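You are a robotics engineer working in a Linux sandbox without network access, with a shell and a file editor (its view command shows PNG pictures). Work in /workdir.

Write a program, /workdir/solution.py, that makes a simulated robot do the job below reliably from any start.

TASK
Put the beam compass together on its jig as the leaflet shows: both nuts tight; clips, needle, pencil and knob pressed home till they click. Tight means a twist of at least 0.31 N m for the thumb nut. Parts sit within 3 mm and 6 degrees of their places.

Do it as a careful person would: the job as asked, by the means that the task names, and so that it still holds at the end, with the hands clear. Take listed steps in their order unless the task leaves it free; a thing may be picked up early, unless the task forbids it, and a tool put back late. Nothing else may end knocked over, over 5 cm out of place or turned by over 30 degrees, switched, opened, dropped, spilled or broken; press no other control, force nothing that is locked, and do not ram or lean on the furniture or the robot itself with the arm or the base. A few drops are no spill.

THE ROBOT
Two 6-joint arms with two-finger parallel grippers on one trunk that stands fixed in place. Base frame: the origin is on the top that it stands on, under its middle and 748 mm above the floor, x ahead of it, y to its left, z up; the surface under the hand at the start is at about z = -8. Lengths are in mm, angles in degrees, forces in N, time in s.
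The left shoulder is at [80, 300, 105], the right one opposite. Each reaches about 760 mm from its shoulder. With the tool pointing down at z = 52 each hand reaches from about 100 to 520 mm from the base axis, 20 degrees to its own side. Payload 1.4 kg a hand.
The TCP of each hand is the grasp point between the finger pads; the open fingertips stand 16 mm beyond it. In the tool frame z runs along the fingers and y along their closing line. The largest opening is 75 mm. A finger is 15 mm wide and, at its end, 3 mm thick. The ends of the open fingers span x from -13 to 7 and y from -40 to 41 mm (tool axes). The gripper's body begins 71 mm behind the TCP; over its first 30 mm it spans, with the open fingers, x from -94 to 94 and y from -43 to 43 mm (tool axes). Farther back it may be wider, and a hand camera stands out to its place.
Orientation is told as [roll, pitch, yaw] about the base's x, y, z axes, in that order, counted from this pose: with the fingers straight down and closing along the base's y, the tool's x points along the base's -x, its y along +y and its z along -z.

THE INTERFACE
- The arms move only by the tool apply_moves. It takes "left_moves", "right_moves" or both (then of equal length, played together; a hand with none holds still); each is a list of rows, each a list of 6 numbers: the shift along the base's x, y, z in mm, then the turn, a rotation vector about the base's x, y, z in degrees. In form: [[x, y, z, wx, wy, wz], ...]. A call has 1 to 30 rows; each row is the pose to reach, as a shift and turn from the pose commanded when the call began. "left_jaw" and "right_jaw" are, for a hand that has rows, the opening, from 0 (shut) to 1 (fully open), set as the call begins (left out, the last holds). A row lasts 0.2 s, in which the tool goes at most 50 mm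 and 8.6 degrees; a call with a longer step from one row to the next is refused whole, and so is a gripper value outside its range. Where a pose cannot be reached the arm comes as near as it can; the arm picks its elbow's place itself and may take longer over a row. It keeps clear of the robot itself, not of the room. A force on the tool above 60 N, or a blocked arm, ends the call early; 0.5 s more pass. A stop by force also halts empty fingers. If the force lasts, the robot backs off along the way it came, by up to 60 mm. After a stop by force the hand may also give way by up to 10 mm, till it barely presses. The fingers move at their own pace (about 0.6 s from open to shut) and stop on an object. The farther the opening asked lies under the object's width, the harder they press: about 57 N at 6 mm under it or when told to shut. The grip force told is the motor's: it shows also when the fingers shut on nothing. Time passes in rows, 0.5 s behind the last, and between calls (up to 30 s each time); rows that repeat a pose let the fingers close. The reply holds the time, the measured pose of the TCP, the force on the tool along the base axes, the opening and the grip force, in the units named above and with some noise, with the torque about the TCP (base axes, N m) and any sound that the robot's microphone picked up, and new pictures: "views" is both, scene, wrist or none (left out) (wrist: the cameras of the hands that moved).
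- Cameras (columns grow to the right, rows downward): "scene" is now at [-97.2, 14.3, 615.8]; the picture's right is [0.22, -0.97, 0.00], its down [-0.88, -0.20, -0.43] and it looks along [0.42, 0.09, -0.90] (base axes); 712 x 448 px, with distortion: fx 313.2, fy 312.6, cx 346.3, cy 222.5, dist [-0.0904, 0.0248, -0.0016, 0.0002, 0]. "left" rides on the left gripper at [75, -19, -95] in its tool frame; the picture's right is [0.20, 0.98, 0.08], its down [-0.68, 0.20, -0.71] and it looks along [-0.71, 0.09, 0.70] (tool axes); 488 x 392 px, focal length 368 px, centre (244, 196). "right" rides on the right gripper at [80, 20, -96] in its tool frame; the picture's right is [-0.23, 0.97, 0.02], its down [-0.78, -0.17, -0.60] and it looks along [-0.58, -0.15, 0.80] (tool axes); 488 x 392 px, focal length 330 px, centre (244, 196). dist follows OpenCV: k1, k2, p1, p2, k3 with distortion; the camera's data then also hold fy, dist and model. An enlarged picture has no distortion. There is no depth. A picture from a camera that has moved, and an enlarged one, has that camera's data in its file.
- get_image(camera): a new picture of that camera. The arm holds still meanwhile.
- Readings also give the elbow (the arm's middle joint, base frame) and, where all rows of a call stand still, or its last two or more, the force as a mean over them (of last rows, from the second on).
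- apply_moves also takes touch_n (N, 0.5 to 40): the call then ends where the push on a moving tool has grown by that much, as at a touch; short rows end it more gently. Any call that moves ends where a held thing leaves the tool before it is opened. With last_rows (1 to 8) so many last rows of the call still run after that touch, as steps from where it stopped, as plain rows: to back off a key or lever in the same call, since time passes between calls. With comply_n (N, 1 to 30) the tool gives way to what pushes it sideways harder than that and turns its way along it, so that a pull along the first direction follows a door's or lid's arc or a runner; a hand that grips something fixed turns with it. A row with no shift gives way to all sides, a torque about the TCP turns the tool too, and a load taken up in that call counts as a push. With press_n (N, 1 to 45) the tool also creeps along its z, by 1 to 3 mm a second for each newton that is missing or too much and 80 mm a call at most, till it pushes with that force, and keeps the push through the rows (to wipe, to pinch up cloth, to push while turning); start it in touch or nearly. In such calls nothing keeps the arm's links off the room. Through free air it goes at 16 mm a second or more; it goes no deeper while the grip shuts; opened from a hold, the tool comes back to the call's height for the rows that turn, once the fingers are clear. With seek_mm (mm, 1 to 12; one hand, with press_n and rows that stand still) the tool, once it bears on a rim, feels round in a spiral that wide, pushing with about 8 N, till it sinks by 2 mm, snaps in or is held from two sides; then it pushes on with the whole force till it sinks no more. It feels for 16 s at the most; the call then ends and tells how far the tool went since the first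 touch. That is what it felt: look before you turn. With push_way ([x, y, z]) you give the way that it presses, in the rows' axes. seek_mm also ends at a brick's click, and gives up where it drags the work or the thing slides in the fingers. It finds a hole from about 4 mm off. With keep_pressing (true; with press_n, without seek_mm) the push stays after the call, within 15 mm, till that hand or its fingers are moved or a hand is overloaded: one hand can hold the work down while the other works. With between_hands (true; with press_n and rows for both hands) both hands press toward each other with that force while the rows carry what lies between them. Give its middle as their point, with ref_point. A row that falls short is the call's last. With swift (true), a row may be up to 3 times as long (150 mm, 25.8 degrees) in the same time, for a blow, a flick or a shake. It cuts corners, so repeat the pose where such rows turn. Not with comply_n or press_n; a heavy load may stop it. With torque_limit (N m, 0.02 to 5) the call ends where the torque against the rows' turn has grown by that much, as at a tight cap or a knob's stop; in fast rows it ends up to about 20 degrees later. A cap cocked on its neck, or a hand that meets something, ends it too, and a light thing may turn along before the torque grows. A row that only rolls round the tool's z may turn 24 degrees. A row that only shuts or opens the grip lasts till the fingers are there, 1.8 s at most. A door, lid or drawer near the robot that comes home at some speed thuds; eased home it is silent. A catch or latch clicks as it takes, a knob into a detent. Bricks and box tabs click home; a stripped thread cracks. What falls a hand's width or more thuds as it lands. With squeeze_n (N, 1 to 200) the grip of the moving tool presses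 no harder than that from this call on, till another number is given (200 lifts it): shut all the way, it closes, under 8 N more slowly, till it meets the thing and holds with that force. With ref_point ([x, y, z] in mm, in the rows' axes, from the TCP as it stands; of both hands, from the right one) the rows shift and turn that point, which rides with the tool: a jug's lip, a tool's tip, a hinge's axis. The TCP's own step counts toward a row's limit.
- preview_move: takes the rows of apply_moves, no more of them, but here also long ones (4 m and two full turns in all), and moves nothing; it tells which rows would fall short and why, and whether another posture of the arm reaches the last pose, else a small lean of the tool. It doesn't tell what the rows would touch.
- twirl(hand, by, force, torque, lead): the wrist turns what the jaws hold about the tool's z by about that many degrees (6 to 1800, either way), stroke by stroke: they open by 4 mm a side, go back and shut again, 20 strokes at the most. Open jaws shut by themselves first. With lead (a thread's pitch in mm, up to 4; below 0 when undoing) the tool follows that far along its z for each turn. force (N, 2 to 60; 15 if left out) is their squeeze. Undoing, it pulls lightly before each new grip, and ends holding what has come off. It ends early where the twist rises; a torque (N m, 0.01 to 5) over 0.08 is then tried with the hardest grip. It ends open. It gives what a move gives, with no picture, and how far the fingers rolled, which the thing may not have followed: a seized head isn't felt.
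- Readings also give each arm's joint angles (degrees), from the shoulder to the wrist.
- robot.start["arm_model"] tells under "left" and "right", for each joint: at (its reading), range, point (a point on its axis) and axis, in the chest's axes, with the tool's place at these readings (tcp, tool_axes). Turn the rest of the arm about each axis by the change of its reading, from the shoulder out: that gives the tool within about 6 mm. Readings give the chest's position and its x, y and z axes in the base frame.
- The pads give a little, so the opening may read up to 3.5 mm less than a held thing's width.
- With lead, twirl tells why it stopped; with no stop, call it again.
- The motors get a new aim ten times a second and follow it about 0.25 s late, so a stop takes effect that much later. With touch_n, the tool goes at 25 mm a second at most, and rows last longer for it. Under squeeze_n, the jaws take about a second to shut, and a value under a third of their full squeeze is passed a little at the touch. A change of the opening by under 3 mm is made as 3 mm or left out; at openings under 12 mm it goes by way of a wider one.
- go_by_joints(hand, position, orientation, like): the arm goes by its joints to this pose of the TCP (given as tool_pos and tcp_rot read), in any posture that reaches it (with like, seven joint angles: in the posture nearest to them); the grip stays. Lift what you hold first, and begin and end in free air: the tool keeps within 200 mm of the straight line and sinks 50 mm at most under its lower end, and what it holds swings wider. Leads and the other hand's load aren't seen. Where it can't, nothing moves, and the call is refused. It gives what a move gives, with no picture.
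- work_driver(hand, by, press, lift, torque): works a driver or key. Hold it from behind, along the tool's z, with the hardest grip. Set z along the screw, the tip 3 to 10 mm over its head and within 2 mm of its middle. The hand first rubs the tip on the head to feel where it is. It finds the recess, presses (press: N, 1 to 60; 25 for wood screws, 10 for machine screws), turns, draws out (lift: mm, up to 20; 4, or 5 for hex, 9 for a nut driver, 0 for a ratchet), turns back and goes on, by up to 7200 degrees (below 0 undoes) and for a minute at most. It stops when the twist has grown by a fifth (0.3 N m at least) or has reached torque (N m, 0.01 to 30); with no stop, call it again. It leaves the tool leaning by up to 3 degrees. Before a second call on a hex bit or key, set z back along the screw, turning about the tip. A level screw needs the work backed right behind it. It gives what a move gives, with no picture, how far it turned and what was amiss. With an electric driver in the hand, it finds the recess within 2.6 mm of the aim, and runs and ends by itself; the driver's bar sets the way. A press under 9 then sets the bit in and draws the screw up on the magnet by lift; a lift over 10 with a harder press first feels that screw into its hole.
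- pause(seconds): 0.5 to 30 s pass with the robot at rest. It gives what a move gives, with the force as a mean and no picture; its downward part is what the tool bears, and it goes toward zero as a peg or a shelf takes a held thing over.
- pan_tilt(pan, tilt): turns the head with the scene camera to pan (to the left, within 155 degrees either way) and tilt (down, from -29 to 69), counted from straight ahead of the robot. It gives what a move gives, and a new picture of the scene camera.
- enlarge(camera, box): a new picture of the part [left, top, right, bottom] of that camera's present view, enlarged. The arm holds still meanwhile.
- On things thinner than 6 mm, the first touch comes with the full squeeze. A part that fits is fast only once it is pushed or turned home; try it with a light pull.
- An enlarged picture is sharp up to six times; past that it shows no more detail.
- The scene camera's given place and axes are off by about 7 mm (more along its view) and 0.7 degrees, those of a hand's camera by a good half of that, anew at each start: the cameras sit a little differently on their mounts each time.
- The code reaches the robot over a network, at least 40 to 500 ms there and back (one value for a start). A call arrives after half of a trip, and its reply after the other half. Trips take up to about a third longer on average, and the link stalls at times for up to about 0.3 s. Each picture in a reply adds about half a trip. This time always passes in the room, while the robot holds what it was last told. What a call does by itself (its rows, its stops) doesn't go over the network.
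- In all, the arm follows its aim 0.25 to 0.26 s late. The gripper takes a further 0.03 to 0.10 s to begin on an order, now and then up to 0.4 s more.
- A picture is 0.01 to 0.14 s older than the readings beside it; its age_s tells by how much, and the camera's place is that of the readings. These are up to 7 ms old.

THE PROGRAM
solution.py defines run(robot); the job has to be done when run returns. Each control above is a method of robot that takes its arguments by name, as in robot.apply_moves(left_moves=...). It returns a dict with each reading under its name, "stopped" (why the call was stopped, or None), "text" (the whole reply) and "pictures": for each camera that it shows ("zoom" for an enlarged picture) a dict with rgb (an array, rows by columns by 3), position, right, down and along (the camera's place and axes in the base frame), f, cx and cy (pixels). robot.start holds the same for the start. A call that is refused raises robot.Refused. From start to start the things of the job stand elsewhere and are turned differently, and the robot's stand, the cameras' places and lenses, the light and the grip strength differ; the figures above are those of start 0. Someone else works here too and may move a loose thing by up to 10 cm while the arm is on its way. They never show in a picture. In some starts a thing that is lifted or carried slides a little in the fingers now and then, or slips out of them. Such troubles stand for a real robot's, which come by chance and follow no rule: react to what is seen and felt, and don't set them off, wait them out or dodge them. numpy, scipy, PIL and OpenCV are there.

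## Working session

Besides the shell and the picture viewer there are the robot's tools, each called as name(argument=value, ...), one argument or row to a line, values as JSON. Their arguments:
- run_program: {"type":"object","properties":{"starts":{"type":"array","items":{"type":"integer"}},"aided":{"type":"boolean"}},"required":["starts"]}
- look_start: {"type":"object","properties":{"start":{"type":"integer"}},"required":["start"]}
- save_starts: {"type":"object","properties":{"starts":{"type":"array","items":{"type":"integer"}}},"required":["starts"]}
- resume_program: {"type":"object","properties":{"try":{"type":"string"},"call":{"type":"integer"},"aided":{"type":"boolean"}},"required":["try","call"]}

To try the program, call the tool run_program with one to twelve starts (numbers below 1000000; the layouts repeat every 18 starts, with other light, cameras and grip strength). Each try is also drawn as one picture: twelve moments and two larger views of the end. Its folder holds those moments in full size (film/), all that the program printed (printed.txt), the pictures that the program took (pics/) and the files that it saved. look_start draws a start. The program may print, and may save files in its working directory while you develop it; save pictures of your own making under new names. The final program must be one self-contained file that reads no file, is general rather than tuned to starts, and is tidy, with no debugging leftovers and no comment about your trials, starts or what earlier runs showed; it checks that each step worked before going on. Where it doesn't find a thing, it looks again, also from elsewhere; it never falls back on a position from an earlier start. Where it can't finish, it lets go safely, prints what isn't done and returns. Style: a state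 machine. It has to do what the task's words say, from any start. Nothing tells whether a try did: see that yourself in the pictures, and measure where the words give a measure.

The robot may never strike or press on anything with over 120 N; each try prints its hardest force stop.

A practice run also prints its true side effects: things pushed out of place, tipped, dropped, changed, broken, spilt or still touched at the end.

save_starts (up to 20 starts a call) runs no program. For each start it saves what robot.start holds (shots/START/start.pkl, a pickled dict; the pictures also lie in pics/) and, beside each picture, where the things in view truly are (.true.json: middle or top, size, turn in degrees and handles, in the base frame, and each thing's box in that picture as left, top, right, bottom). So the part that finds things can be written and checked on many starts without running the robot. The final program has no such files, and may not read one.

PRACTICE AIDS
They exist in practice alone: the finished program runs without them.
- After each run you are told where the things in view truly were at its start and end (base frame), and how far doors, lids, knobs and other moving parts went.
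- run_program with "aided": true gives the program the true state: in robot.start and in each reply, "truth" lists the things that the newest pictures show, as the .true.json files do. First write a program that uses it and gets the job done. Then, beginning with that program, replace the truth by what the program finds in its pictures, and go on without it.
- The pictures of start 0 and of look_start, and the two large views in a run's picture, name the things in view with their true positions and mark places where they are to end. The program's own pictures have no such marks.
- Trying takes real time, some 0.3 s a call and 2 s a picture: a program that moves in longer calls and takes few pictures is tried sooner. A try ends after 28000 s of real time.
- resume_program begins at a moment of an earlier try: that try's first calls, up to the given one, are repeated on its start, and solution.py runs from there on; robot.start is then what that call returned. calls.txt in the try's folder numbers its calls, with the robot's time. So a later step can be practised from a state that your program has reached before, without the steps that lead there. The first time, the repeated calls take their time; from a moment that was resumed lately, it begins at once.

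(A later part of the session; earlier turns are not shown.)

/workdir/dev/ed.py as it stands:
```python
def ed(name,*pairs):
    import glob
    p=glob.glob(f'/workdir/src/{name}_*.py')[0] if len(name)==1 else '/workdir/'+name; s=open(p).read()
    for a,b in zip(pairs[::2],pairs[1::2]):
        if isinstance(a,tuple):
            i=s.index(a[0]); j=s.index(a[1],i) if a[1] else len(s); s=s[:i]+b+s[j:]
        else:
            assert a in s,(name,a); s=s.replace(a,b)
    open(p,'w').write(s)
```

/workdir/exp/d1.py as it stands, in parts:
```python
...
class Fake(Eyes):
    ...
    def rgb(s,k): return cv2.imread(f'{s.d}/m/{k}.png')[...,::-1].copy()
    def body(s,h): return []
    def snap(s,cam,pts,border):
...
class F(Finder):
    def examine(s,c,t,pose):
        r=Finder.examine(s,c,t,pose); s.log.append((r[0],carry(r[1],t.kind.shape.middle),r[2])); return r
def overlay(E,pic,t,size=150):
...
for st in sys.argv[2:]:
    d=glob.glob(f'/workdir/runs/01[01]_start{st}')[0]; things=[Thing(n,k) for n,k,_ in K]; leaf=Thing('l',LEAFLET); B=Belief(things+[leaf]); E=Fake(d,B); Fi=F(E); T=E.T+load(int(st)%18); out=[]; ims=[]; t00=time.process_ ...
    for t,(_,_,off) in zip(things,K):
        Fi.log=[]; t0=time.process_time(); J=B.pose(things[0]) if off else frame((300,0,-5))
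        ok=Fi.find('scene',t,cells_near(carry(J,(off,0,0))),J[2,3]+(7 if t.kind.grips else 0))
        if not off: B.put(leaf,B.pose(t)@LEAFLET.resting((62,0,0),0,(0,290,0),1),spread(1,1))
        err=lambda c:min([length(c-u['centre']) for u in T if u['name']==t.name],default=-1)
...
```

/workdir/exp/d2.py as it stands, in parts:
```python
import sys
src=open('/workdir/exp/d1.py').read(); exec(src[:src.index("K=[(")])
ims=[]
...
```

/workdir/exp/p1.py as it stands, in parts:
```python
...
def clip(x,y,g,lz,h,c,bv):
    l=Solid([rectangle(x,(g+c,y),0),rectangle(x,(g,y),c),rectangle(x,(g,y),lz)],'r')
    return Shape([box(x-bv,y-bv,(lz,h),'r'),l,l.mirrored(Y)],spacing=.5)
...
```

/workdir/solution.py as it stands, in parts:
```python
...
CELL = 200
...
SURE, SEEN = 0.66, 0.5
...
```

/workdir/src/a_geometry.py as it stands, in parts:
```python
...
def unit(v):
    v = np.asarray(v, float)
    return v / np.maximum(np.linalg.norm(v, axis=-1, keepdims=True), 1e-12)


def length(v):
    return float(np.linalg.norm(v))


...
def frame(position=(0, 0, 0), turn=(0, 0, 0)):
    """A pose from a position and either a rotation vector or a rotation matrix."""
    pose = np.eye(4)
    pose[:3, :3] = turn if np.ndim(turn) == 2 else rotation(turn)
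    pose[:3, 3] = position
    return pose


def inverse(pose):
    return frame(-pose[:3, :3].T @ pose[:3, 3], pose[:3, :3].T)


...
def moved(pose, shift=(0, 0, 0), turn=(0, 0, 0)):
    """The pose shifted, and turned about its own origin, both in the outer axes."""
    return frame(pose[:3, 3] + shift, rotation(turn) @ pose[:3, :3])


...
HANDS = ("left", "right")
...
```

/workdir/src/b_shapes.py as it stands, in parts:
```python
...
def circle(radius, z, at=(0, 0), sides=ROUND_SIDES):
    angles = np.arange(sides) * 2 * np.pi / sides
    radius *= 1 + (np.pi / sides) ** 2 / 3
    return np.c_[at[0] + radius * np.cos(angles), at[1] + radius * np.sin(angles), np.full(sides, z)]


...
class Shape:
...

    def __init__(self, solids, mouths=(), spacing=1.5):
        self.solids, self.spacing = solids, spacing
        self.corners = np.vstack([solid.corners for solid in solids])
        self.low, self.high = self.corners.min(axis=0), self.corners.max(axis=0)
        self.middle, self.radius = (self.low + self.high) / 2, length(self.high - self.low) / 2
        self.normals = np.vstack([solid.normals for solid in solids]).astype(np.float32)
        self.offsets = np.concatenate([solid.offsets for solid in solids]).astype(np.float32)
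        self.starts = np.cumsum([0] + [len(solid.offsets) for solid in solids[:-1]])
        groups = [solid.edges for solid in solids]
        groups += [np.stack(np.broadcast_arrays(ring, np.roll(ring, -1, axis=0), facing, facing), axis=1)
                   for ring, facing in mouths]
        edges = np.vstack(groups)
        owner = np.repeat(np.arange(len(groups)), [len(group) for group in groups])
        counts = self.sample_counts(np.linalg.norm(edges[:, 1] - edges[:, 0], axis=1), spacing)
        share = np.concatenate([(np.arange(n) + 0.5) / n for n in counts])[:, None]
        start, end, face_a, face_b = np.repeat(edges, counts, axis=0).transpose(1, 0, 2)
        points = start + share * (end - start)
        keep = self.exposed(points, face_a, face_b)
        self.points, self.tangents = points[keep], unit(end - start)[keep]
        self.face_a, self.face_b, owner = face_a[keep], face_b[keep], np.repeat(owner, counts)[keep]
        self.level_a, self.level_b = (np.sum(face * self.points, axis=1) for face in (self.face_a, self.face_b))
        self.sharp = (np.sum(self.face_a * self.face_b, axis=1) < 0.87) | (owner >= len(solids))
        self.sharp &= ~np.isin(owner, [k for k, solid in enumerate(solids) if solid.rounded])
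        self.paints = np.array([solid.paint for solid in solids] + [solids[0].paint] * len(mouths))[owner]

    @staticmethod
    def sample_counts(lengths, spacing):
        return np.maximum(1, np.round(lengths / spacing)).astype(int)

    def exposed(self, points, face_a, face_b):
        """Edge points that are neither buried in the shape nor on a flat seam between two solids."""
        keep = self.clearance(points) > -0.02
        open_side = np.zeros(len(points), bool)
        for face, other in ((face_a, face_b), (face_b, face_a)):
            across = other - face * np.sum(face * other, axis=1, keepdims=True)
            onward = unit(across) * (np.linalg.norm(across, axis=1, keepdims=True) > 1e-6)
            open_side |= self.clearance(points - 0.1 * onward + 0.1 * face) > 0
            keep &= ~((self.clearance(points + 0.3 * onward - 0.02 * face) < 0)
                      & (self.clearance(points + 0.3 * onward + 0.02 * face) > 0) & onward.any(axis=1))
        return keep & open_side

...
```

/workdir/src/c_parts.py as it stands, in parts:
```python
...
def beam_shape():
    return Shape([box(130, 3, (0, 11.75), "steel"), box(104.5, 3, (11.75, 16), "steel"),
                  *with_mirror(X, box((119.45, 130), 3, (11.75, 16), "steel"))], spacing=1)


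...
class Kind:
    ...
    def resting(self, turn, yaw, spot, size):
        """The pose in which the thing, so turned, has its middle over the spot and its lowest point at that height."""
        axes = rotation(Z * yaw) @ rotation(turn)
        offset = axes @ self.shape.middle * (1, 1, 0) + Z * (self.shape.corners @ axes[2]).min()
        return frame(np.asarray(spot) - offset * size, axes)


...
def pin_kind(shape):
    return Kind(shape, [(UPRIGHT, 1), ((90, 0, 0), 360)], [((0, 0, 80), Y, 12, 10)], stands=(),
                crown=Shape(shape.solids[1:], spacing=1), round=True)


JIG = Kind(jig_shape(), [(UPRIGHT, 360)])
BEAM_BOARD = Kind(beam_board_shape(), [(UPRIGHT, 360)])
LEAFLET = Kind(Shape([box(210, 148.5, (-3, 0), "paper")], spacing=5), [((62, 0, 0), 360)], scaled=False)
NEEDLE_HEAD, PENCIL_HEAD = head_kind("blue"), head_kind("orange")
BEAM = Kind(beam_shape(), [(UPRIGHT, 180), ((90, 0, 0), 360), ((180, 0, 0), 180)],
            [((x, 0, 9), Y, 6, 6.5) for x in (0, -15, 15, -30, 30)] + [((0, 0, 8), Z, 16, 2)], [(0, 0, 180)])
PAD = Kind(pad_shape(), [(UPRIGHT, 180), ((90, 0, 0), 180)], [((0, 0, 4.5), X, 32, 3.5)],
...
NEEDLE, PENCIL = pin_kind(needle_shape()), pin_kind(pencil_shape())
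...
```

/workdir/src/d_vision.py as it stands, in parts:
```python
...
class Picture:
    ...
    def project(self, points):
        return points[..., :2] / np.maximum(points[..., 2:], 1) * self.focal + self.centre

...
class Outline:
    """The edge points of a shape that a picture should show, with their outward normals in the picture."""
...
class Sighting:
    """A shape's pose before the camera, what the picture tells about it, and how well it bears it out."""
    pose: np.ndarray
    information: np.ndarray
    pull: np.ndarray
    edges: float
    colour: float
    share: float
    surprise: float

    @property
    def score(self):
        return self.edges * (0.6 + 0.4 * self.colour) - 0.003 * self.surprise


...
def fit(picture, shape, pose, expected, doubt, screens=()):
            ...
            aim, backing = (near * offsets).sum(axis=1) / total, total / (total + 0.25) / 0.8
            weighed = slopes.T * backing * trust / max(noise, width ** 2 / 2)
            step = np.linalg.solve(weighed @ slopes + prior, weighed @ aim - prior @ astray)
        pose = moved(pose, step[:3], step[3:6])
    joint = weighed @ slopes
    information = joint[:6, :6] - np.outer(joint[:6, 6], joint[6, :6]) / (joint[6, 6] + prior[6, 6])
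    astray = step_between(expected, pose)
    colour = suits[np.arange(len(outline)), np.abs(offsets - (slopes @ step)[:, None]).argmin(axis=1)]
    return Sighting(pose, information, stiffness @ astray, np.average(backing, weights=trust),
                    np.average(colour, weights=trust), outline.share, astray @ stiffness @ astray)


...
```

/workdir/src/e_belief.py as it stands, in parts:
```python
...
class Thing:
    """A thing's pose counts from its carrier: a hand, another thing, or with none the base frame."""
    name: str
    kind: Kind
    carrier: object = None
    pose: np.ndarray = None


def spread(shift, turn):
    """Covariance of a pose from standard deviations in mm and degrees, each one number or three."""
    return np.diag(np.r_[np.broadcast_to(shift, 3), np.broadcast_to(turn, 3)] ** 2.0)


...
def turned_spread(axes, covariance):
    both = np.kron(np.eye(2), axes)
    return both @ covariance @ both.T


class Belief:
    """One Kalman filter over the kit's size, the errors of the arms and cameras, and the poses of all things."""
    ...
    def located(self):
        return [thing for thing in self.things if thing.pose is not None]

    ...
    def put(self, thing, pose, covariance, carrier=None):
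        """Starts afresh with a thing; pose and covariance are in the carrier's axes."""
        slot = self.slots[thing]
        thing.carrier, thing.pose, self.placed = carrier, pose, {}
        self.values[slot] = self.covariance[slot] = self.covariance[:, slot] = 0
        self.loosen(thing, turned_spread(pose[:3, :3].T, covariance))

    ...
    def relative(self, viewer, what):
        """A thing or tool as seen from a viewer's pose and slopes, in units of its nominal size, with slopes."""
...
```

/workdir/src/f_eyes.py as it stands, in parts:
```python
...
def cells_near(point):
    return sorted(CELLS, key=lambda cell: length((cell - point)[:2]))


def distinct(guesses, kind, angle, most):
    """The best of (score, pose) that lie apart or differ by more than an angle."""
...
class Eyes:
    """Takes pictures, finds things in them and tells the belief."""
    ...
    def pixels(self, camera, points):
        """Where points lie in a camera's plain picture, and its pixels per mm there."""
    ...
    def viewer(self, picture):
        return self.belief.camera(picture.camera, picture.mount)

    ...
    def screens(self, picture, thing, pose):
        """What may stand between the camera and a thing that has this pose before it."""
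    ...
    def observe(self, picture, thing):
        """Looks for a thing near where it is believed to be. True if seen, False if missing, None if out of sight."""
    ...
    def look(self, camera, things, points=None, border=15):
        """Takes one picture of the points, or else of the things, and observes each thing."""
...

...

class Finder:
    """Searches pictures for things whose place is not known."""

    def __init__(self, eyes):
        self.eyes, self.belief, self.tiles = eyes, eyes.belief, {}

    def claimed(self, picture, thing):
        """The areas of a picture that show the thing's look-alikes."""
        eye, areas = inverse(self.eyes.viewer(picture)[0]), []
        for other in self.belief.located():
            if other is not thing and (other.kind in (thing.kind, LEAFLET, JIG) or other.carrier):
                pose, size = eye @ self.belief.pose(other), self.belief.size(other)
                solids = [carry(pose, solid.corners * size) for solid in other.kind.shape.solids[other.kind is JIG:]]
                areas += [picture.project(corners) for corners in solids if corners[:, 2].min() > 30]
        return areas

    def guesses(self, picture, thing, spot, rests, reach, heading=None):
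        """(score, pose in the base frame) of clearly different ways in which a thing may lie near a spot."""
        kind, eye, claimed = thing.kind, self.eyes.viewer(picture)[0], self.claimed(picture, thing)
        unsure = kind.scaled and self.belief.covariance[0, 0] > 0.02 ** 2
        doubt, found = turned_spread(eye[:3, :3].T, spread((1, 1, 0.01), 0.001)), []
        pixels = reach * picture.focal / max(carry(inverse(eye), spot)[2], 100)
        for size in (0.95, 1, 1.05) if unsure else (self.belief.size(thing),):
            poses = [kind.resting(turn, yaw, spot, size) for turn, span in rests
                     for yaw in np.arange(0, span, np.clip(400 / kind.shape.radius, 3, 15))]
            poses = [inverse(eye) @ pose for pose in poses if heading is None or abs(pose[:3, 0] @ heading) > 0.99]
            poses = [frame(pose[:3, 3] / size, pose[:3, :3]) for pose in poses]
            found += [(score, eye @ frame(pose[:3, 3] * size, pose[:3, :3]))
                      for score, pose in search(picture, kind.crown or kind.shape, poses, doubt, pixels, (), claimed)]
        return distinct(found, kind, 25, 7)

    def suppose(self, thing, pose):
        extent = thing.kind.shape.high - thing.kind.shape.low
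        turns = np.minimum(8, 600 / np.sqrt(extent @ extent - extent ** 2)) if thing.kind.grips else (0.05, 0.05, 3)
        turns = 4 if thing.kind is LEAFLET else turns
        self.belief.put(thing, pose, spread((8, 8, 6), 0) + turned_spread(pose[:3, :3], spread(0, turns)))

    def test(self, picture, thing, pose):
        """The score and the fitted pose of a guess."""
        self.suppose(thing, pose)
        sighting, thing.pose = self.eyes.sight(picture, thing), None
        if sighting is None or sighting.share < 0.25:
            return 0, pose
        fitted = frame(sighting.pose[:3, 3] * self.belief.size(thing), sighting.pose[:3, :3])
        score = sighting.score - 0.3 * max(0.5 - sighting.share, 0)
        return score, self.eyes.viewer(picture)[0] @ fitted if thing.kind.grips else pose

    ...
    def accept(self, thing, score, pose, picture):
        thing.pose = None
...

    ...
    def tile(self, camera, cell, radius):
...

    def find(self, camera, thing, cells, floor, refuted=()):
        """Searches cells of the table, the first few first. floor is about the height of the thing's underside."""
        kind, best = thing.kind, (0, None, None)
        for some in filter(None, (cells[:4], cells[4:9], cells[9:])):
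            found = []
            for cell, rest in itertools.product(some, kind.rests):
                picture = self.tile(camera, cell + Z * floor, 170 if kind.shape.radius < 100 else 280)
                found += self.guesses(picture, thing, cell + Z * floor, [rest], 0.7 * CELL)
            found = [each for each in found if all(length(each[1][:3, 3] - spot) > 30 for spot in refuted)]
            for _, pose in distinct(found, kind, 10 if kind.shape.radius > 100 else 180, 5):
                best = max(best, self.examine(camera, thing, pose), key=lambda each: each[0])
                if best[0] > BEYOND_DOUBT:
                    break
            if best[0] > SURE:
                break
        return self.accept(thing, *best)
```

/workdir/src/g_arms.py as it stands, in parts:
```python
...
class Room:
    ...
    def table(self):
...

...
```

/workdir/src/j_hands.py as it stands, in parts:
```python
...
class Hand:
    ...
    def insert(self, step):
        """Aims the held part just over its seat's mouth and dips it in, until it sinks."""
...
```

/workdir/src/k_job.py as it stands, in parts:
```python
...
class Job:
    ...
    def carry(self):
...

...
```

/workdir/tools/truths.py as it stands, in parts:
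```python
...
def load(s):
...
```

View /workdir/tmp/a.png

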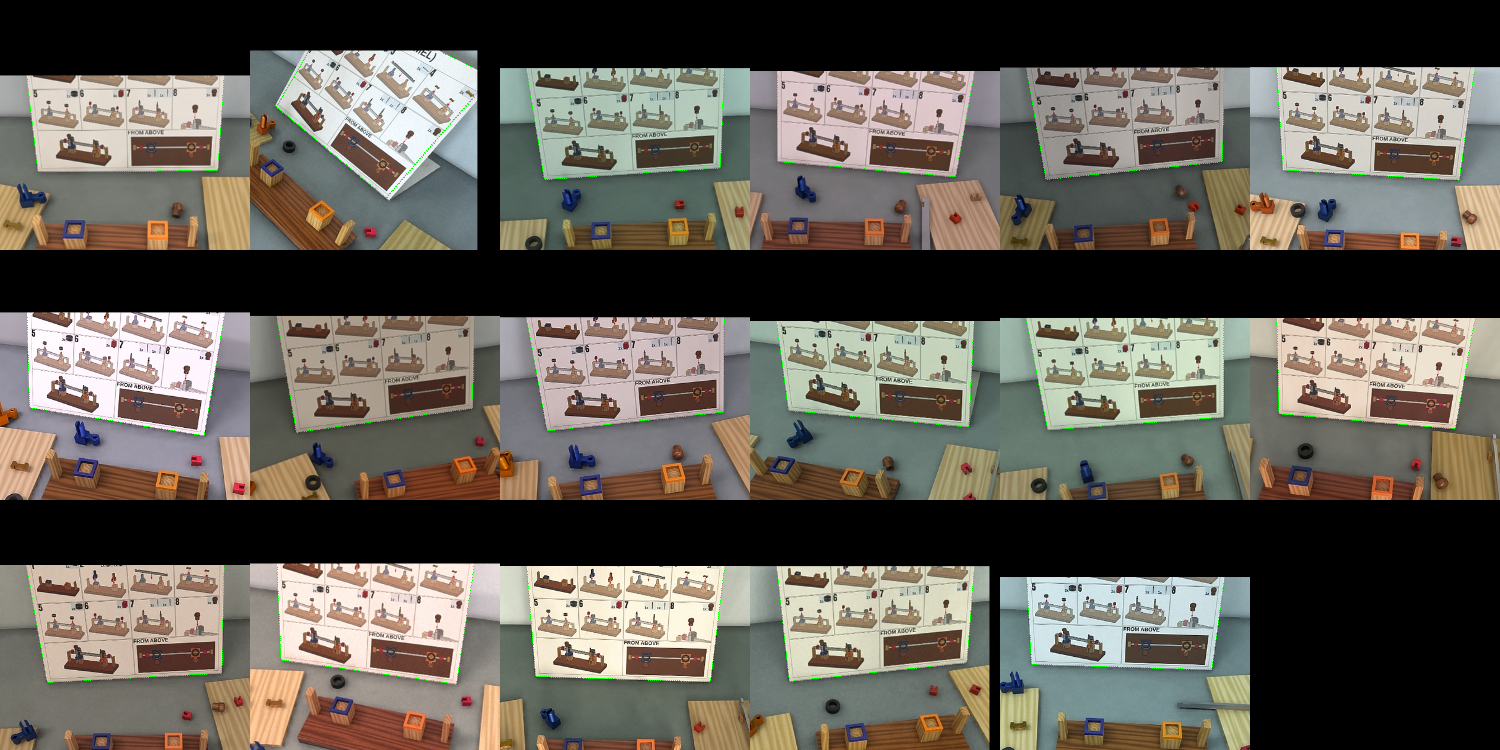

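```bash
cd /workdir && cat > tmp/e.py <<'E'
exec(open('/workdir/dev/ed.py').read())
ed('c', '[((62, 0, 0), 360)]', '[((60, 0, 0), 360)]')
ed('e', '''    pose: np.ndarray = None

''', '''    pose: np.ndarray = None

    @property
    def located(self):
        return self.pose is not None and (self.carrier in (None, *HANDS) or self.carrier.located)

''', 'if thing.pose is not None]', 'if thing.located]')
ed('f', ('class Finder:', '    def guesses'), '''class Finder:
    """Searches pictures for things whose place is not known."""

    def __init__(self, eyes, jig):
        self.eyes, self.belief, self.jig, self.tiles = eyes, eyes.belief, jig, {}

    def claimed(self, picture, thing):
        """The areas of a picture that show the thing's look-alikes."""
        eye, areas = inverse(self.eyes.viewer(picture)[0]), []
        for other in self.belief.located():
            if other is not thing and (other.kind in (thing.kind, LEAFLET, JIG) or other.carrier):
                pose, size = eye @ self.belief.pose(other), self.belief.size(other) + 0.08 * (other.kind is LEAFLET)
                solids = [carry(pose, solid.corners * size) for solid in other.kind.shape.solids[other.kind is JIG:]]
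                areas += [picture.project(corners) for corners in solids if corners[:, 2].min() > 30]
        return areas

    def grounded(self, picture, thing, pose):
        """The pose, slid along the line of sight onto the jig's base if it is seen against that."""
        if not (thing.kind.grips and self.jig.located):
            return pose
        base, to_jig = JIG.shape.solids[0], inverse(self.belief.pose(self.jig))
        corners = carry(to_jig @ pose, thing.kind.shape.corners * self.belief.scale) / self.belief.scale
        sight = pose[:3, 3] - self.eyes.viewer(picture)[0][:3, 3]
        shift = sight / sight[2] * (base.corners[:, 2].max() - corners[:, 2].min())
        off_middle = corners.mean(axis=0) + to_jig[:3, :3] @ shift - base.middle
        return moved(pose, shift * self.belief.scale) if np.all(np.abs(off_middle[:2]) < base.half[:2]) else pose

''',
'''        turns = 4 if thing.kind is LEAFLET else turns
''', '',
'''        fitted = frame(sighting.pose[:3, 3] * self.belief.size(thing), sighting.pose[:3, :3])
        score = sighting.score - 0.3 * max(0.5 - sighting.share, 0)
''', '''        fitted = frame(sighting.pose[:3, 3] * self.belief.size(thing), sighting.pose[:3, :3])
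        score = sighting.score - 8 * max(0.7 - sighting.share, 0) / thing.kind.shape.radius
''',
('    def find(self', None), '''    def candidates(self, camera, thing, cells):
        """The likeliest poses of a thing in some cells of the table."""
        kind, found = thing.kind, []
        floor = (self.belief.pose(self.jig)[2, 3] if self.jig.located else -5) + 6 * bool(kind.grips)
        for cell, rest in itertools.product(cells, kind.rests):
            picture = self.tile(camera, cell + Z * floor, 170 if kind.shape.radius < 100 else 280)
            found += [(score, self.grounded(picture, thing, pose))
                      for score, pose in self.guesses(picture, thing, cell + Z * floor, [rest], 0.7 * CELL)]
        return [pose for _, pose in distinct(found, kind, 10 if kind.shape.radius > 100 else 180, 5)]

    def find(self, camera, thing, cells, likely=(), refuted=()):
        """Tries the likely poses, then searches cells of the table, the first few first, sparing refuted spots."""
        def examined(poses):
            return (self.examine(camera, thing, pose) for pose in poses
                    if all(length((carry(pose, thing.kind.shape.middle) - spot)[:2]) > 20 for spot in refuted))

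        results = [(0, None, None), *examined(likely)]
        for some in filter(None, (cells[:4], cells[4:9], cells[9:])):
            if max(result[0] for result in results) > SURE:
                break
            for result in examined(self.candidates(camera, thing, some)):
                results.append(result)
                if result[0] > BEYOND_DOUBT:
                    break
        return self.accept(thing, *max(results, key=lambda result: result[0]))
''')
ed('exp/d1.py', 'Fi=F(E)', 'Fi=F(E,things[0])',
 "ok=Fi.find('scene',t,cells_near(carry(J,(off,0,0))),J[2,3]+(7 if t.kind.grips else 0))",
 "ok=Fi.find('scene',t,cells_near(carry(J,(off,0,0))),[B.pose(things[1])@frame(np.multiply(p,B.scale),Z*90) for p in {BEAM:[(49.6,0,17.3)],NEEDLE:[(-47.3,-117.1,12),(3.2,-117.1,12)],PENCIL:[(-47.3,-117.1,12),(3.2,-117.1,12)]}.get(t.kind,[])])",
 "if not off: B.put(leaf,B.pose(t)@LEAFLET.resting((62,0,0),0,(0,290,0),1),spread(1,1))",
 "if not off: B.put(leaf,B.pose(t)@LEAFLET.resting((60,0,0),0,(0,275,0),1),spread((40,40,3),(.5,.5,5))); E.look('scene',[leaf],border=40)\n        if ok and t.kind in(BEAM,NEEDLE,PENCIL): out.append(str(((inverse(B.pose(things[1]))@B.pose(t))[:3,3]/B.scale).round()))")
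E
python3 tmp/e.py && (ONLY=beam,needle,pencil,knob python3 exp/d1.py tmp/b1.png 108 109 110 111 112 113 114 115 116 > tmp/o1 & ONLY=beam,needle,pencil,knob python3 exp/d1.py tmp/b2.png 117 118 119 120 121 122 124 125 > tmp/o2; wait; cat tmp/o1 tmp/o2 | sed 's/\. / /g;s/  */ /g') && python3 -c "
import cv2,numpy as np
a,b=[cv2.imread(f'tmp/b{i}.png')[:,110:] for i in (1,2)]; b=np.pad(b,((0,len(a)-len(b)),(0,0),(0,0))); cv2.imwrite('tmp/a.png',np.hstack([a,b]))"
```

```text
108 7s jig88 boa74 n5f0 [ 16 -115 12.] pen78 n2f33 [ -51 -112 10.] nee83 n2f0 kno77 E18 [53 6 15.] bea81
109 7s jig81 boa75 n5f70 [ 4 -121 16.] pen76 n2f36 [ -46 -120 16.] nee78 n2f30 kno89 E25 [47 6 33.] bea96
110 9s jig89 boa73 E20 n5f27 [ 5 -116 10.] pen76 E23 n2f37 [ -49 -119 16.] nee87 n2f0 kno76 n5f40 [51 9 24.] bea82 E33
111 9s jig88 boa71 n5f69 [ 3 -112 8.] pen80 n2f36 [ -51 -116 15.] nee82 n2f0 kno86 E20 [-108 -29 10.] bea82 n2f59
112 15s jig89 boa74 n5f0 [ 1 -107 1.] pen64 n17f36 9s [ -53 -113 14.] nee88 n2f0 kno86 [49 12 15.] bea82
113 7s jig89 boa71 n5f70 [ 15 -105 6.] pen81 n2f28 [ -56 -134 8.] nee72 n2f0 kno88 E19 [55 3 14.] bea74
114 10s jig88 boa74 n5f70 [ 5 -116 10.] pen70 n2f30 [ -35 -123 10.] nee67 n7f27 kno89 E25 [54 1 16.] bea79
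115 14s jig87 boa67 n5f63 [ 12 -110 -1.] pen79 E30 n2f0 [ -56 -112 6.] nee74 E21 n2f0 kno65 n15f59 [151 397 8.] bea79 E398 n2f66
116 7s jig88 boa71 n5f32 [ 3 -118 10.] pen88 n2f36 [ -50 -119 16.] nee80 n2f0 kno92 E23 [48 1 16.] bea71
117 8s jig74 E27 n5f24 boa76 n2f75 [ 5 -122 16.] pen85 E23 n2f0 [ -51 -110 16.] nee66 E24 n2f51 kno84 E28 [49 5 31.] bea94 E25
118 21s jig87 boa65 n15f52 [ 1 -101 7.] pen65 n17f34 9s [ -33 -113 8.] nee74 n2f0 kno86 E31 [ 64 -12 31.] bea66 E140
119 8s jig89 boa75 n5f73 [ 5 -114 8.] pen67 n2f33 [ -47 -118 13.] nee76 n2f0 kno90 E24 [53 1 16.] bea87
120 22s jig86 boa76 n5f24 [ -48 -120 14.] pen90 n2f0 [ 11 -128 19.] nee60 n17f42 9s kno88 n2f50 [-263 -109 17.] bea82 E147 n9f66
121 7s jig88 boa75 n5f0 [ 4 -116 8.] pen82 n2f36 [ -46 -113 12.] nee81 n2f43 kno77 [51 -1 19.] bea87
122 15s jig79 boa74 n5f69 [ -51 -119 19.] pen83 n2f0 nee57 E999 n17f40 9s kno85 E23 [49 6 29.] bea89 E22
124 7s jig89 boa70 n5f21 [ 7 -116 10.] pen84 n2f34 [ -44 -115 10.] nee83 n2f0 kno81 [49 1 15.] bea69
125 12s jig90 boa69 n5f26 [ 4 -117 13.] pen81 n2f0 [ -48 -118 13.] nee85 n2f0 kno73 E42 n5f59 [-32 52 14.] bea74 E22 n6f56
```

View /workdir/tmp/a.png

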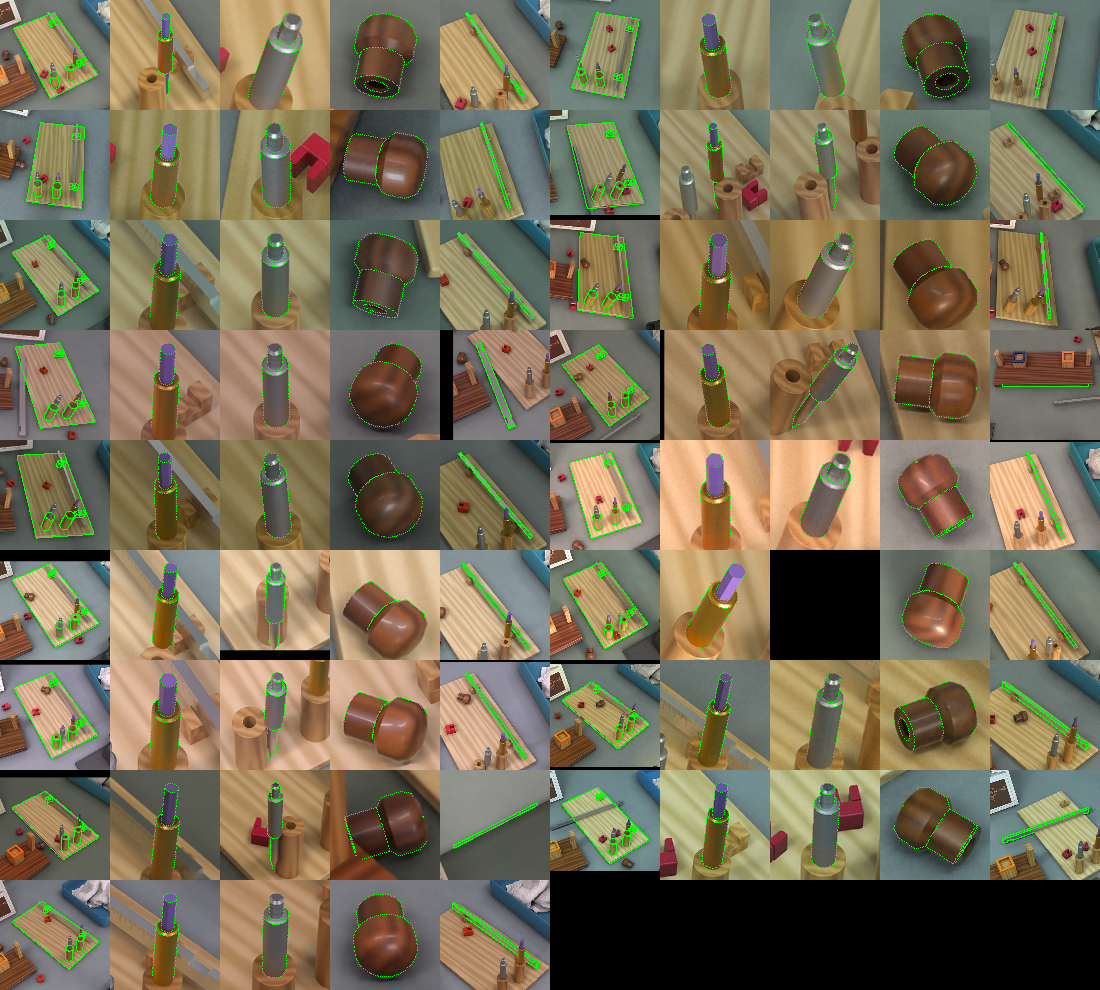

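```bash
cd /workdir && python3 - <<'E'
import sys,glob; sys.path.insert(0,'tools')
from truths import load
S=sorted(int(p.split('/')[-1]) for p in glob.glob('shots/*'))
for n in ('compass beam',):
    print(n,[(s,t['tilt'],int(t['centre'][2])) for s in S for t in load(s) if t['name']==n and (t['tilt'] or s%18 in (3,10,12,17))])
E
cat > tmp/e.py <<'E'
exec(open('/workdir/dev/ed.py').read())
ed('d','''    edges: float
''','''    edges: float
    ends: float
''','''    return Sighting(pose, information, stiffness @ astray, np.average(backing, weights=trust),
                    np.average(colour, weights=trust), outline.share, astray @ stiffness @ astray)
''','''    endwise = (outline.normals @ np.linalg.eigh(outline.normals.T @ outline.normals)[1][:, 0]) ** 2 + 1e-6
    return Sighting(pose, information, stiffness @ astray, np.average(backing, weights=trust),
                    np.average(backing, weights=trust * endwise), np.average(colour, weights=trust), outline.share,
                    astray @ stiffness @ astray)
''')
ed('exp/d1.py',"        r=Finder.examine(s,c,t,pose);","""        r=Finder.examine(s,c,t,pose); q=s.eyes.last
        if os.environ.get('V') and t.kind.grips and r[0]>.5: print('    ',f"{r[0]:.2f} e{q.edges:.2f} n{q.ends:.2f} c{q.colour:.2f} sh{q.share:.2f} up{r[1][2,2]:.1f}",round(min([length(carry(r[1],t.kind.shape.middle)-u['centre']) for u in T if u['name']==t.name])))
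        pass;""",
"    def body(s,h)","    def sight(s,*a): s.last=Eyes.sight(s,*a); return s.last\n    def body(s,h)")
E
python3 tmp/e.py; export V=1; (ONLY=beam python3 exp/d1.py tmp/b1.png 108 109 110 111 112 113 114 115 116 > tmp/o1 & ONLY=beam python3 exp/d1.py tmp/b2.png 117 118 119 120 121 122 124 125 > tmp/o2; wait; cat tmp/o1 tmp/o2 | sed 's/\. / /g;s/  */ /g;s/jig.*bea/bea/')
```

```text
compass beam [(3, 99, 1), (10, 0, 6), (12, 0, 4), (17, 0, 8), (21, 99, 1), (28, 0, 6), (30, 0, 4), (35, 0, 8), (39, 98, 2)]
 0.73 e0.76 n0.23 c0.93 sh0.98 up1.0 18
108 4s bea73 E19
 0.89 e0.90 n0.30 c0.97 sh1.00 up1.0 10
109 4s bea89
 0.66 e0.77 n0.20 c0.63 sh0.96 up1.0 19
 0.72 e0.74 n0.25 c0.94 sh0.63 up1.0 35
 0.61 e0.71 n0.25 c0.64 sh0.82 up-1.0 28
 0.76 e0.78 n0.52 c0.96 sh0.73 up-0.9 33
110 7s bea76 E34 n6f49
 0.60 e0.60 n0.00 c1.00 sh0.94 up-0.9 157
 0.90 e0.90 n0.70 c0.99 sh1.00 up-0.1 11
111 5s bea90 n2f60
 0.83 e0.84 n0.57 c0.98 sh0.96 up-0.9 5
112 4s bea83
 0.68 e0.71 n0.18 c0.92 sh0.96 up0.9 12
113 4s bea68
 0.84 e0.85 n0.39 c1.00 sh0.98 up-0.9 18
114 4s bea84 E19
 0.62 e0.72 n0.48 c0.64 sh0.94 up1.0 21
 0.79 e0.79 n0.00 c1.00 sh1.00 up-0.6 406
115 5s bea79 E406 n2f62
 0.68 e0.81 n0.38 c0.61 sh0.95 up1.0 13
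116 4s bea68
 0.93 e0.94 n0.39 c1.00 sh0.96 up-1.0 25
117 5s bea93 E25
 0.66 e0.66 n0.00 c1.00 sh1.00 up-0.9 141
118 8s bea66 E141
 0.92 e0.92 n0.47 c0.99 sh0.94 up-0.9 19
119 4s bea92 E20
 0.67 e0.67 n0.01 c1.00 sh1.00 up-0.9 229
120 4s bea67 E229
 0.92 e0.92 n0.51 c1.00 sh0.96 up-1.0 11
121 4s bea92
 0.89 e0.89 n0.53 c1.00 sh0.94 up-0.9 23
122 4s bea89 E23
 0.66 e0.78 n0.38 c0.61 sh0.95 up1.0 8
 0.68 e0.72 n0.06 c0.85 sh1.00 up-0.9 304
 0.68 e0.72 n0.02 c0.89 sh1.00 up-0.9 322
 0.51 e0.62 n0.09 c0.58 sh0.93 up-0.9 135
 0.79 e0.81 n0.38 c0.93 sh0.64 up1.0 21
124 7s bea79 E20 n5f68
 0.55 e0.56 n0.02 c0.95 sh1.00 up-0.9 112
 0.93 e0.97 n0.45 c0.90 sh0.63 up0.5 285
125 9s bea93 E285 n7f55
```

```bash
cd /workdir && cat > tmp/e.py <<'E'
exec(open('/workdir/dev/ed.py').read())
ed('b','def __init__(self, solids, mouths=(), spacing=1.5):','def __init__(self, solids, mouths=(), spacing=1.5, most_per_edge=300):',
'counts = self.sample_counts(np.linalg.norm(edges[:, 1] - edges[:, 0], axis=1), spacing)',
'counts = np.int32(np.clip(np.linalg.norm(edges[:, 1] - edges[:, 0], axis=1) / spacing + 0.5, 1, most_per_edge))',
('    @staticmethod\n    def sample_counts','    def exposed'),'')
ed('c','(11.75, 16), "steel"))], spacing=1)','(11.75, 16), "steel"))], spacing=0.7, most_per_edge=90)',
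', ((90, 0, 0), 360), ((180, 0, 0), 180)],\n            [((x',', ((90, 0, 0), 360)],\n            [((x')
ed('f','''        score = sighting.score - 8 * max(0.7 - sighting.share, 0) / thing.kind.shape.radius
''','''        score = sighting.score - 0.3 * max(0.6 - sighting.share, 0) - 0.5 * max(0.35 - sighting.ends, 0)
''')
E
python3 tmp/e.py; export V=1; (ONLY=beam python3 exp/d1.py tmp/b1.png 108 109 110 111 112 113 114 115 116 > tmp/o1 & ONLY=beam python3 exp/d1.py tmp/b2.png 117 118 119 120 121 122 124 125 > tmp/o2; wait; cat tmp/o1 tmp/o2 | sed 's/\. / /g;s/  */ /g;s/jig.*\[/[/')
```

```text
 0.66 e0.69 n0.37 c0.88 sh0.97 up0.9 14
108 4s [53 1 16.] bea66
 0.77 e0.82 n0.30 c0.94 sh0.99 up1.0 10
109 4s [47 2 17.] bea77
 0.56 e0.67 n0.20 c0.97 sh0.98 up0.9 27
 0.60 e0.68 n0.21 c0.97 sh0.97 up0.9 30
 0.54 e0.66 n0.25 c0.73 sh0.97 up1.0 25
 0.58 e0.76 n0.01 c1.00 sh0.90 up-0.6 401
 0.57 e0.74 n0.00 c1.00 sh1.00 up-0.6 604
110 13s [57 7 12.] bea60 E30 n16f58 9s
 0.82 e0.83 n0.68 c0.99 sh1.00 up-0.1 9
111 5s [-93 -36 17.] bea82 n2f21
 0.68 e0.70 n0.33 c0.98 sh0.96 up0.9 7
112 4s [48 14 14.] bea68
 0.58 e0.68 n0.32 c0.71 sh0.97 up1.0 9
 0.74 e0.88 n0.13 c0.90 sh0.62 up-0.4 311
 0.75 e0.89 n0.11 c0.92 sh0.62 up-0.4 310
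113 6s [-265 -97 13.] bea75 E310 n6f58
 0.60 e0.69 n0.20 c0.94 sh0.97 up0.9 16
 0.74 e0.81 n0.37 c0.79 sh0.73 up-0.4 310
 0.62 e0.69 n0.25 c0.98 sh0.79 up1.0 23
 0.54 e0.66 n0.22 c0.79 sh0.92 up1.0 17
114 6s [-252 -50 18.] bea74 E310 n6f62
 0.61 e0.69 n0.49 c0.73 sh0.95 up1.0 22
 0.73 e0.73 n0.41 c1.00 sh1.00 up-0.6 376
 0.64 e0.70 n0.47 c0.78 sh0.89 up1.0 25
 0.60 e0.67 n0.49 c0.73 sh0.95 up1.0 24
 0.73 e0.73 n0.40 c1.00 sh1.00 up-0.6 391
 0.65 e0.69 n0.45 c0.84 sh0.84 up1.0 25
115 6s [100 383 15.] bea73 E375 n6f65
 0.63 e0.72 n0.38 c0.69 sh0.97 up1.0 12
 0.65 e0.76 n0.42 c0.64 sh0.75 up1.0 10
 0.54 e0.81 n0.05 c0.69 sh0.63 up-0.4 342
 0.62 e0.88 n0.01 c0.82 sh0.61 up-0.4 342
 0.53 e0.60 n0.30 c0.80 sh0.71 up1.0 29
116 13s [46 -1 18.] bea65 n16f62 10s
 0.74 e0.78 n0.29 c0.96 sh1.00 up1.0 18
117 7s [47 -2 20.] bea74 E18
 0.80 e0.80 n0.50 c1.00 sh1.00 up1.0 9
118 10s [-75 -82 8.] bea80 n2f34
 0.72 e0.78 n0.27 c0.94 sh0.97 up0.9 14
119 4s [52 1 16.] bea72
 0.84 e0.84 n0.55 c1.00 sh1.00 up0.9 9
120 6s [-115 -161 5.] bea84 n5f43
 0.77 e0.78 n0.37 c0.96 sh0.98 up1.0 10
121 4s [51 -1 20.] bea77
 0.69 e0.76 n0.25 c0.96 sh0.97 up0.9 17
122 4s [53 1 16.] bea69 E18
 0.62 e0.71 n0.41 c0.69 sh0.97 up1.0 7
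 0.63 e0.72 n0.46 c0.68 sh0.97 up1.0 11
 0.53 e0.63 n0.49 c0.62 sh0.75 up-0.0 374
 0.53 e0.63 n0.50 c0.61 sh0.74 up-0.0 374
124 13s [52 3 11.] bea63 n16f53 9s
 0.72 e0.75 n0.60 c0.88 sh1.00 up1.0 10
125 6s [-33 43 10.] bea72 n6f31
```

```bash
cd /workdir && cat > exp/d3.py <<'E'
import sys
src=open('/workdir/exp/d1.py').read(); exec(src[:src.index("K=[(")])
ims=[]
for st in sys.argv[2:]:
    d=glob.glob(f'/workdir/runs/01[01]_start{st}')[0]; jig=Thing('jig',JIG); bd=Thing('b',BEAM_BOARD); bm=Thing('compass beam',BEAM); B=Belief([jig,bd,bm]); E=Fake(d,B); Fi=F(E,jig); Fi.log=[]; T=E.T+load(int(st)%18)
    Fi.find('scene',jig,cells_near(np.array([300,0,0]))); Fi.find('scene',bd,cells_near(carry(B.pose(jig),(270,0,0))))
    sc,P,pic=Fi.examine('scene',bm,B.pose(bd)@frame(np.multiply((49.6,0,17.3),B.scale),Z*90)); Fi.suppose(bm,P); E.observe(pic,bm)
    print(st,sc,B.scale,[max(u['size'])/260 for u in T if u['name']=='compass beam'][:1])
    M,_=B.relative(E.viewer(pic),bm); o=Outline(pic,BEAM.shape,M,E.screens(pic,bm,M),2000); a,b=pic.project(carry(M,[(-140,0,8),(140,0,8)])); k=1400/length(b-a); u=unit(b-a); A=np.array([u,[-u[1],u[0]]])*k; A=np.c_[A,np.array([0,60])-A@a]
    im=cv2.warpAffine(pic.rgb,A,(1400,120),flags=cv2.INTER_CUBIC); q=np.round(o.pixels@A[:,:2].T+A[:,2]).astype(int)
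    for p in q: cv2.circle(im,tuple(map(int,p)),1,(0,255,0),-1)
    ims.append(im); print(k)
cv2.imwrite(sys.argv[1],np.vstack(ims)[...,::-1])
E
V=1 python3 exp/d3.py tmp/a.png 110 113 114 116 124
```

```text
     0.58 e0.69 n0.29 c0.73 sh0.97 up1.0 21
110 0.5847736923382763 1.0133508031830545 [0.9923076923076923]
4.184232350149604
     0.56 e0.67 n0.29 c0.71 sh0.97 up1.0 7
113 0.5583472973411285 0.9546581645558964 [0.9615384615384616]
4.4300673706731395
     0.60 e0.70 n0.20 c0.94 sh0.97 up0.9 15
114 0.6047342699387679 1.0432141108007542 [1.05]
4.501420501070439
     0.62 e0.71 n0.35 c0.68 sh0.97 up1.0 13
116 0.6225673585812899 1.0590097802743101 [1.05]
4.114620457984363
     0.62 e0.72 n0.43 c0.68 sh0.97 up1.0 7
124 0.6239156558045101 0.9920901292657051 [0.9576923076923077]
4.322128597397246
```

View /workdir/tmp/a.png

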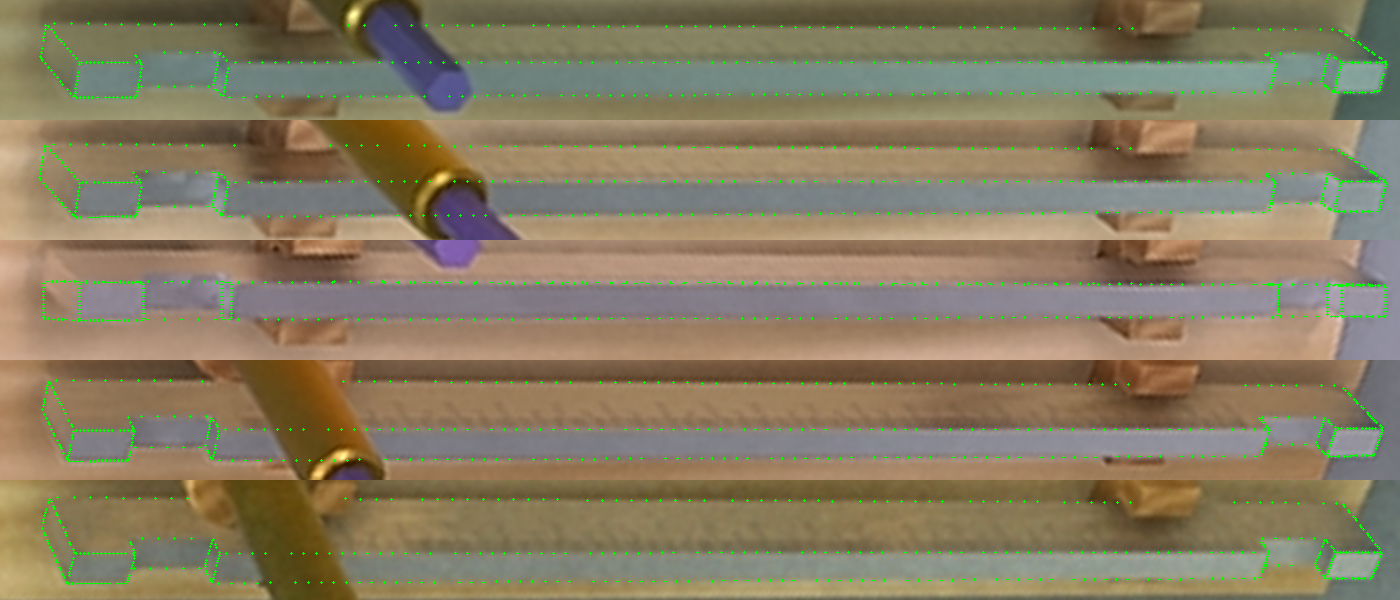

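```bash
cd /workdir && cat > tmp/e.py <<'E'
exec(open('/workdir/dev/ed.py').read())
ed('f','''        turns = np.minimum(8, 600 / np.sqrt(extent @ extent - extent ** 2)) if thing.kind.grips else (0.05, 0.05, 3)
        self.belief.put(thing, pose, spread((8, 8, 6), 0) + turned_spread(pose[:3, :3], spread(0, turns)))
''','''        turns = min(8, 280 / thing.kind.shape.radius) if thing.kind.grips else (0.05, 0.05, 3)
        self.belief.put(thing, pose, spread((8, 8, 6), turns))
''','''        extent = thing.kind.shape.high - thing.kind.shape.low
''','',
"results = [(0, None, None), *examined(likely)]","results = [(0, None, None), *((score + 0.1, *rest) for score, *rest in examined(likely))]")
ed('c','spacing=0.7, most_per_edge=90','spacing=0.8, most_per_edge=160')
E
python3 tmp/e.py; export V=1; (ONLY=beam python3 exp/d1.py tmp/b1.png 108 109 110 111 112 113 114 115 116 > tmp/o1 & ONLY=beam python3 exp/d1.py tmp/b2.png 117 118 119 120 121 122 124 125 > tmp/o2; wait; cat tmp/o1 tmp/o2 | sed 's/\. / /g;s/  */ /g;s/jig.*\[/[/')
```

```text
 0.65 e0.75 n0.50 c0.67 sh0.97 up1.0 13
108 4s [48 1 15.] bea65
 0.82 e0.86 n0.30 c0.95 sh1.00 up1.0 10
109 4s [47 0 17.] bea82
 0.59 e0.73 n0.25 c0.69 sh0.97 up1.0 20
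110 4s [47 -1 18.] bea59 E20
 0.88 e0.88 n0.67 c0.99 sh1.00 up-0.1 9
111 5s [-93 -36 17.] bea88 n2f29
 0.69 e0.78 n0.48 c0.72 sh0.98 up1.0 10
112 4s [40 7 16.] bea69
 0.61 e0.73 n0.31 c0.68 sh0.97 up1.0 8
113 4s [48 -1 17.] bea61
 0.66 e0.76 n0.31 c0.74 sh0.97 up1.0 14
114 4s [49 1 15.] bea66
 0.62 e0.70 n0.45 c0.70 sh0.96 up1.0 21
115 4s [52 5 10.] bea62 E23
 0.67 e0.78 n0.44 c0.65 sh0.96 up1.0 12
116 4s [48 1 15.] bea67
 0.79 e0.84 n0.27 c0.97 sh1.00 up1.0 18
117 8s [48 -3 21.] bea79
 0.84 e0.85 n0.53 c0.99 sh1.00 up1.0 8
118 10s [-75 -83 9.] bea84 n2f32
 0.75 e0.79 n0.36 c0.88 sh0.96 up1.0 14
119 4s [47 1 16.] bea75
 0.86 e0.86 n0.57 c1.00 sh1.00 up0.9 7
120 7s [-115 -162 7.] bea86 n6f40
 0.82 e0.83 n0.36 c0.97 sh0.97 up1.0 10
121 4s [51 4 18.] bea82
 0.76 e0.82 n0.25 c1.00 sh0.96 up0.9 21
122 4s [54 6 14.] bea76 E22
 0.66 e0.76 n0.46 c0.66 sh0.96 up1.0 7
124 4s [49 1 15.] bea66
 0.74 e0.79 n0.62 c0.85 sh1.00 up1.0 9
125 6s [-34 43 10.] bea74 n6f27
```

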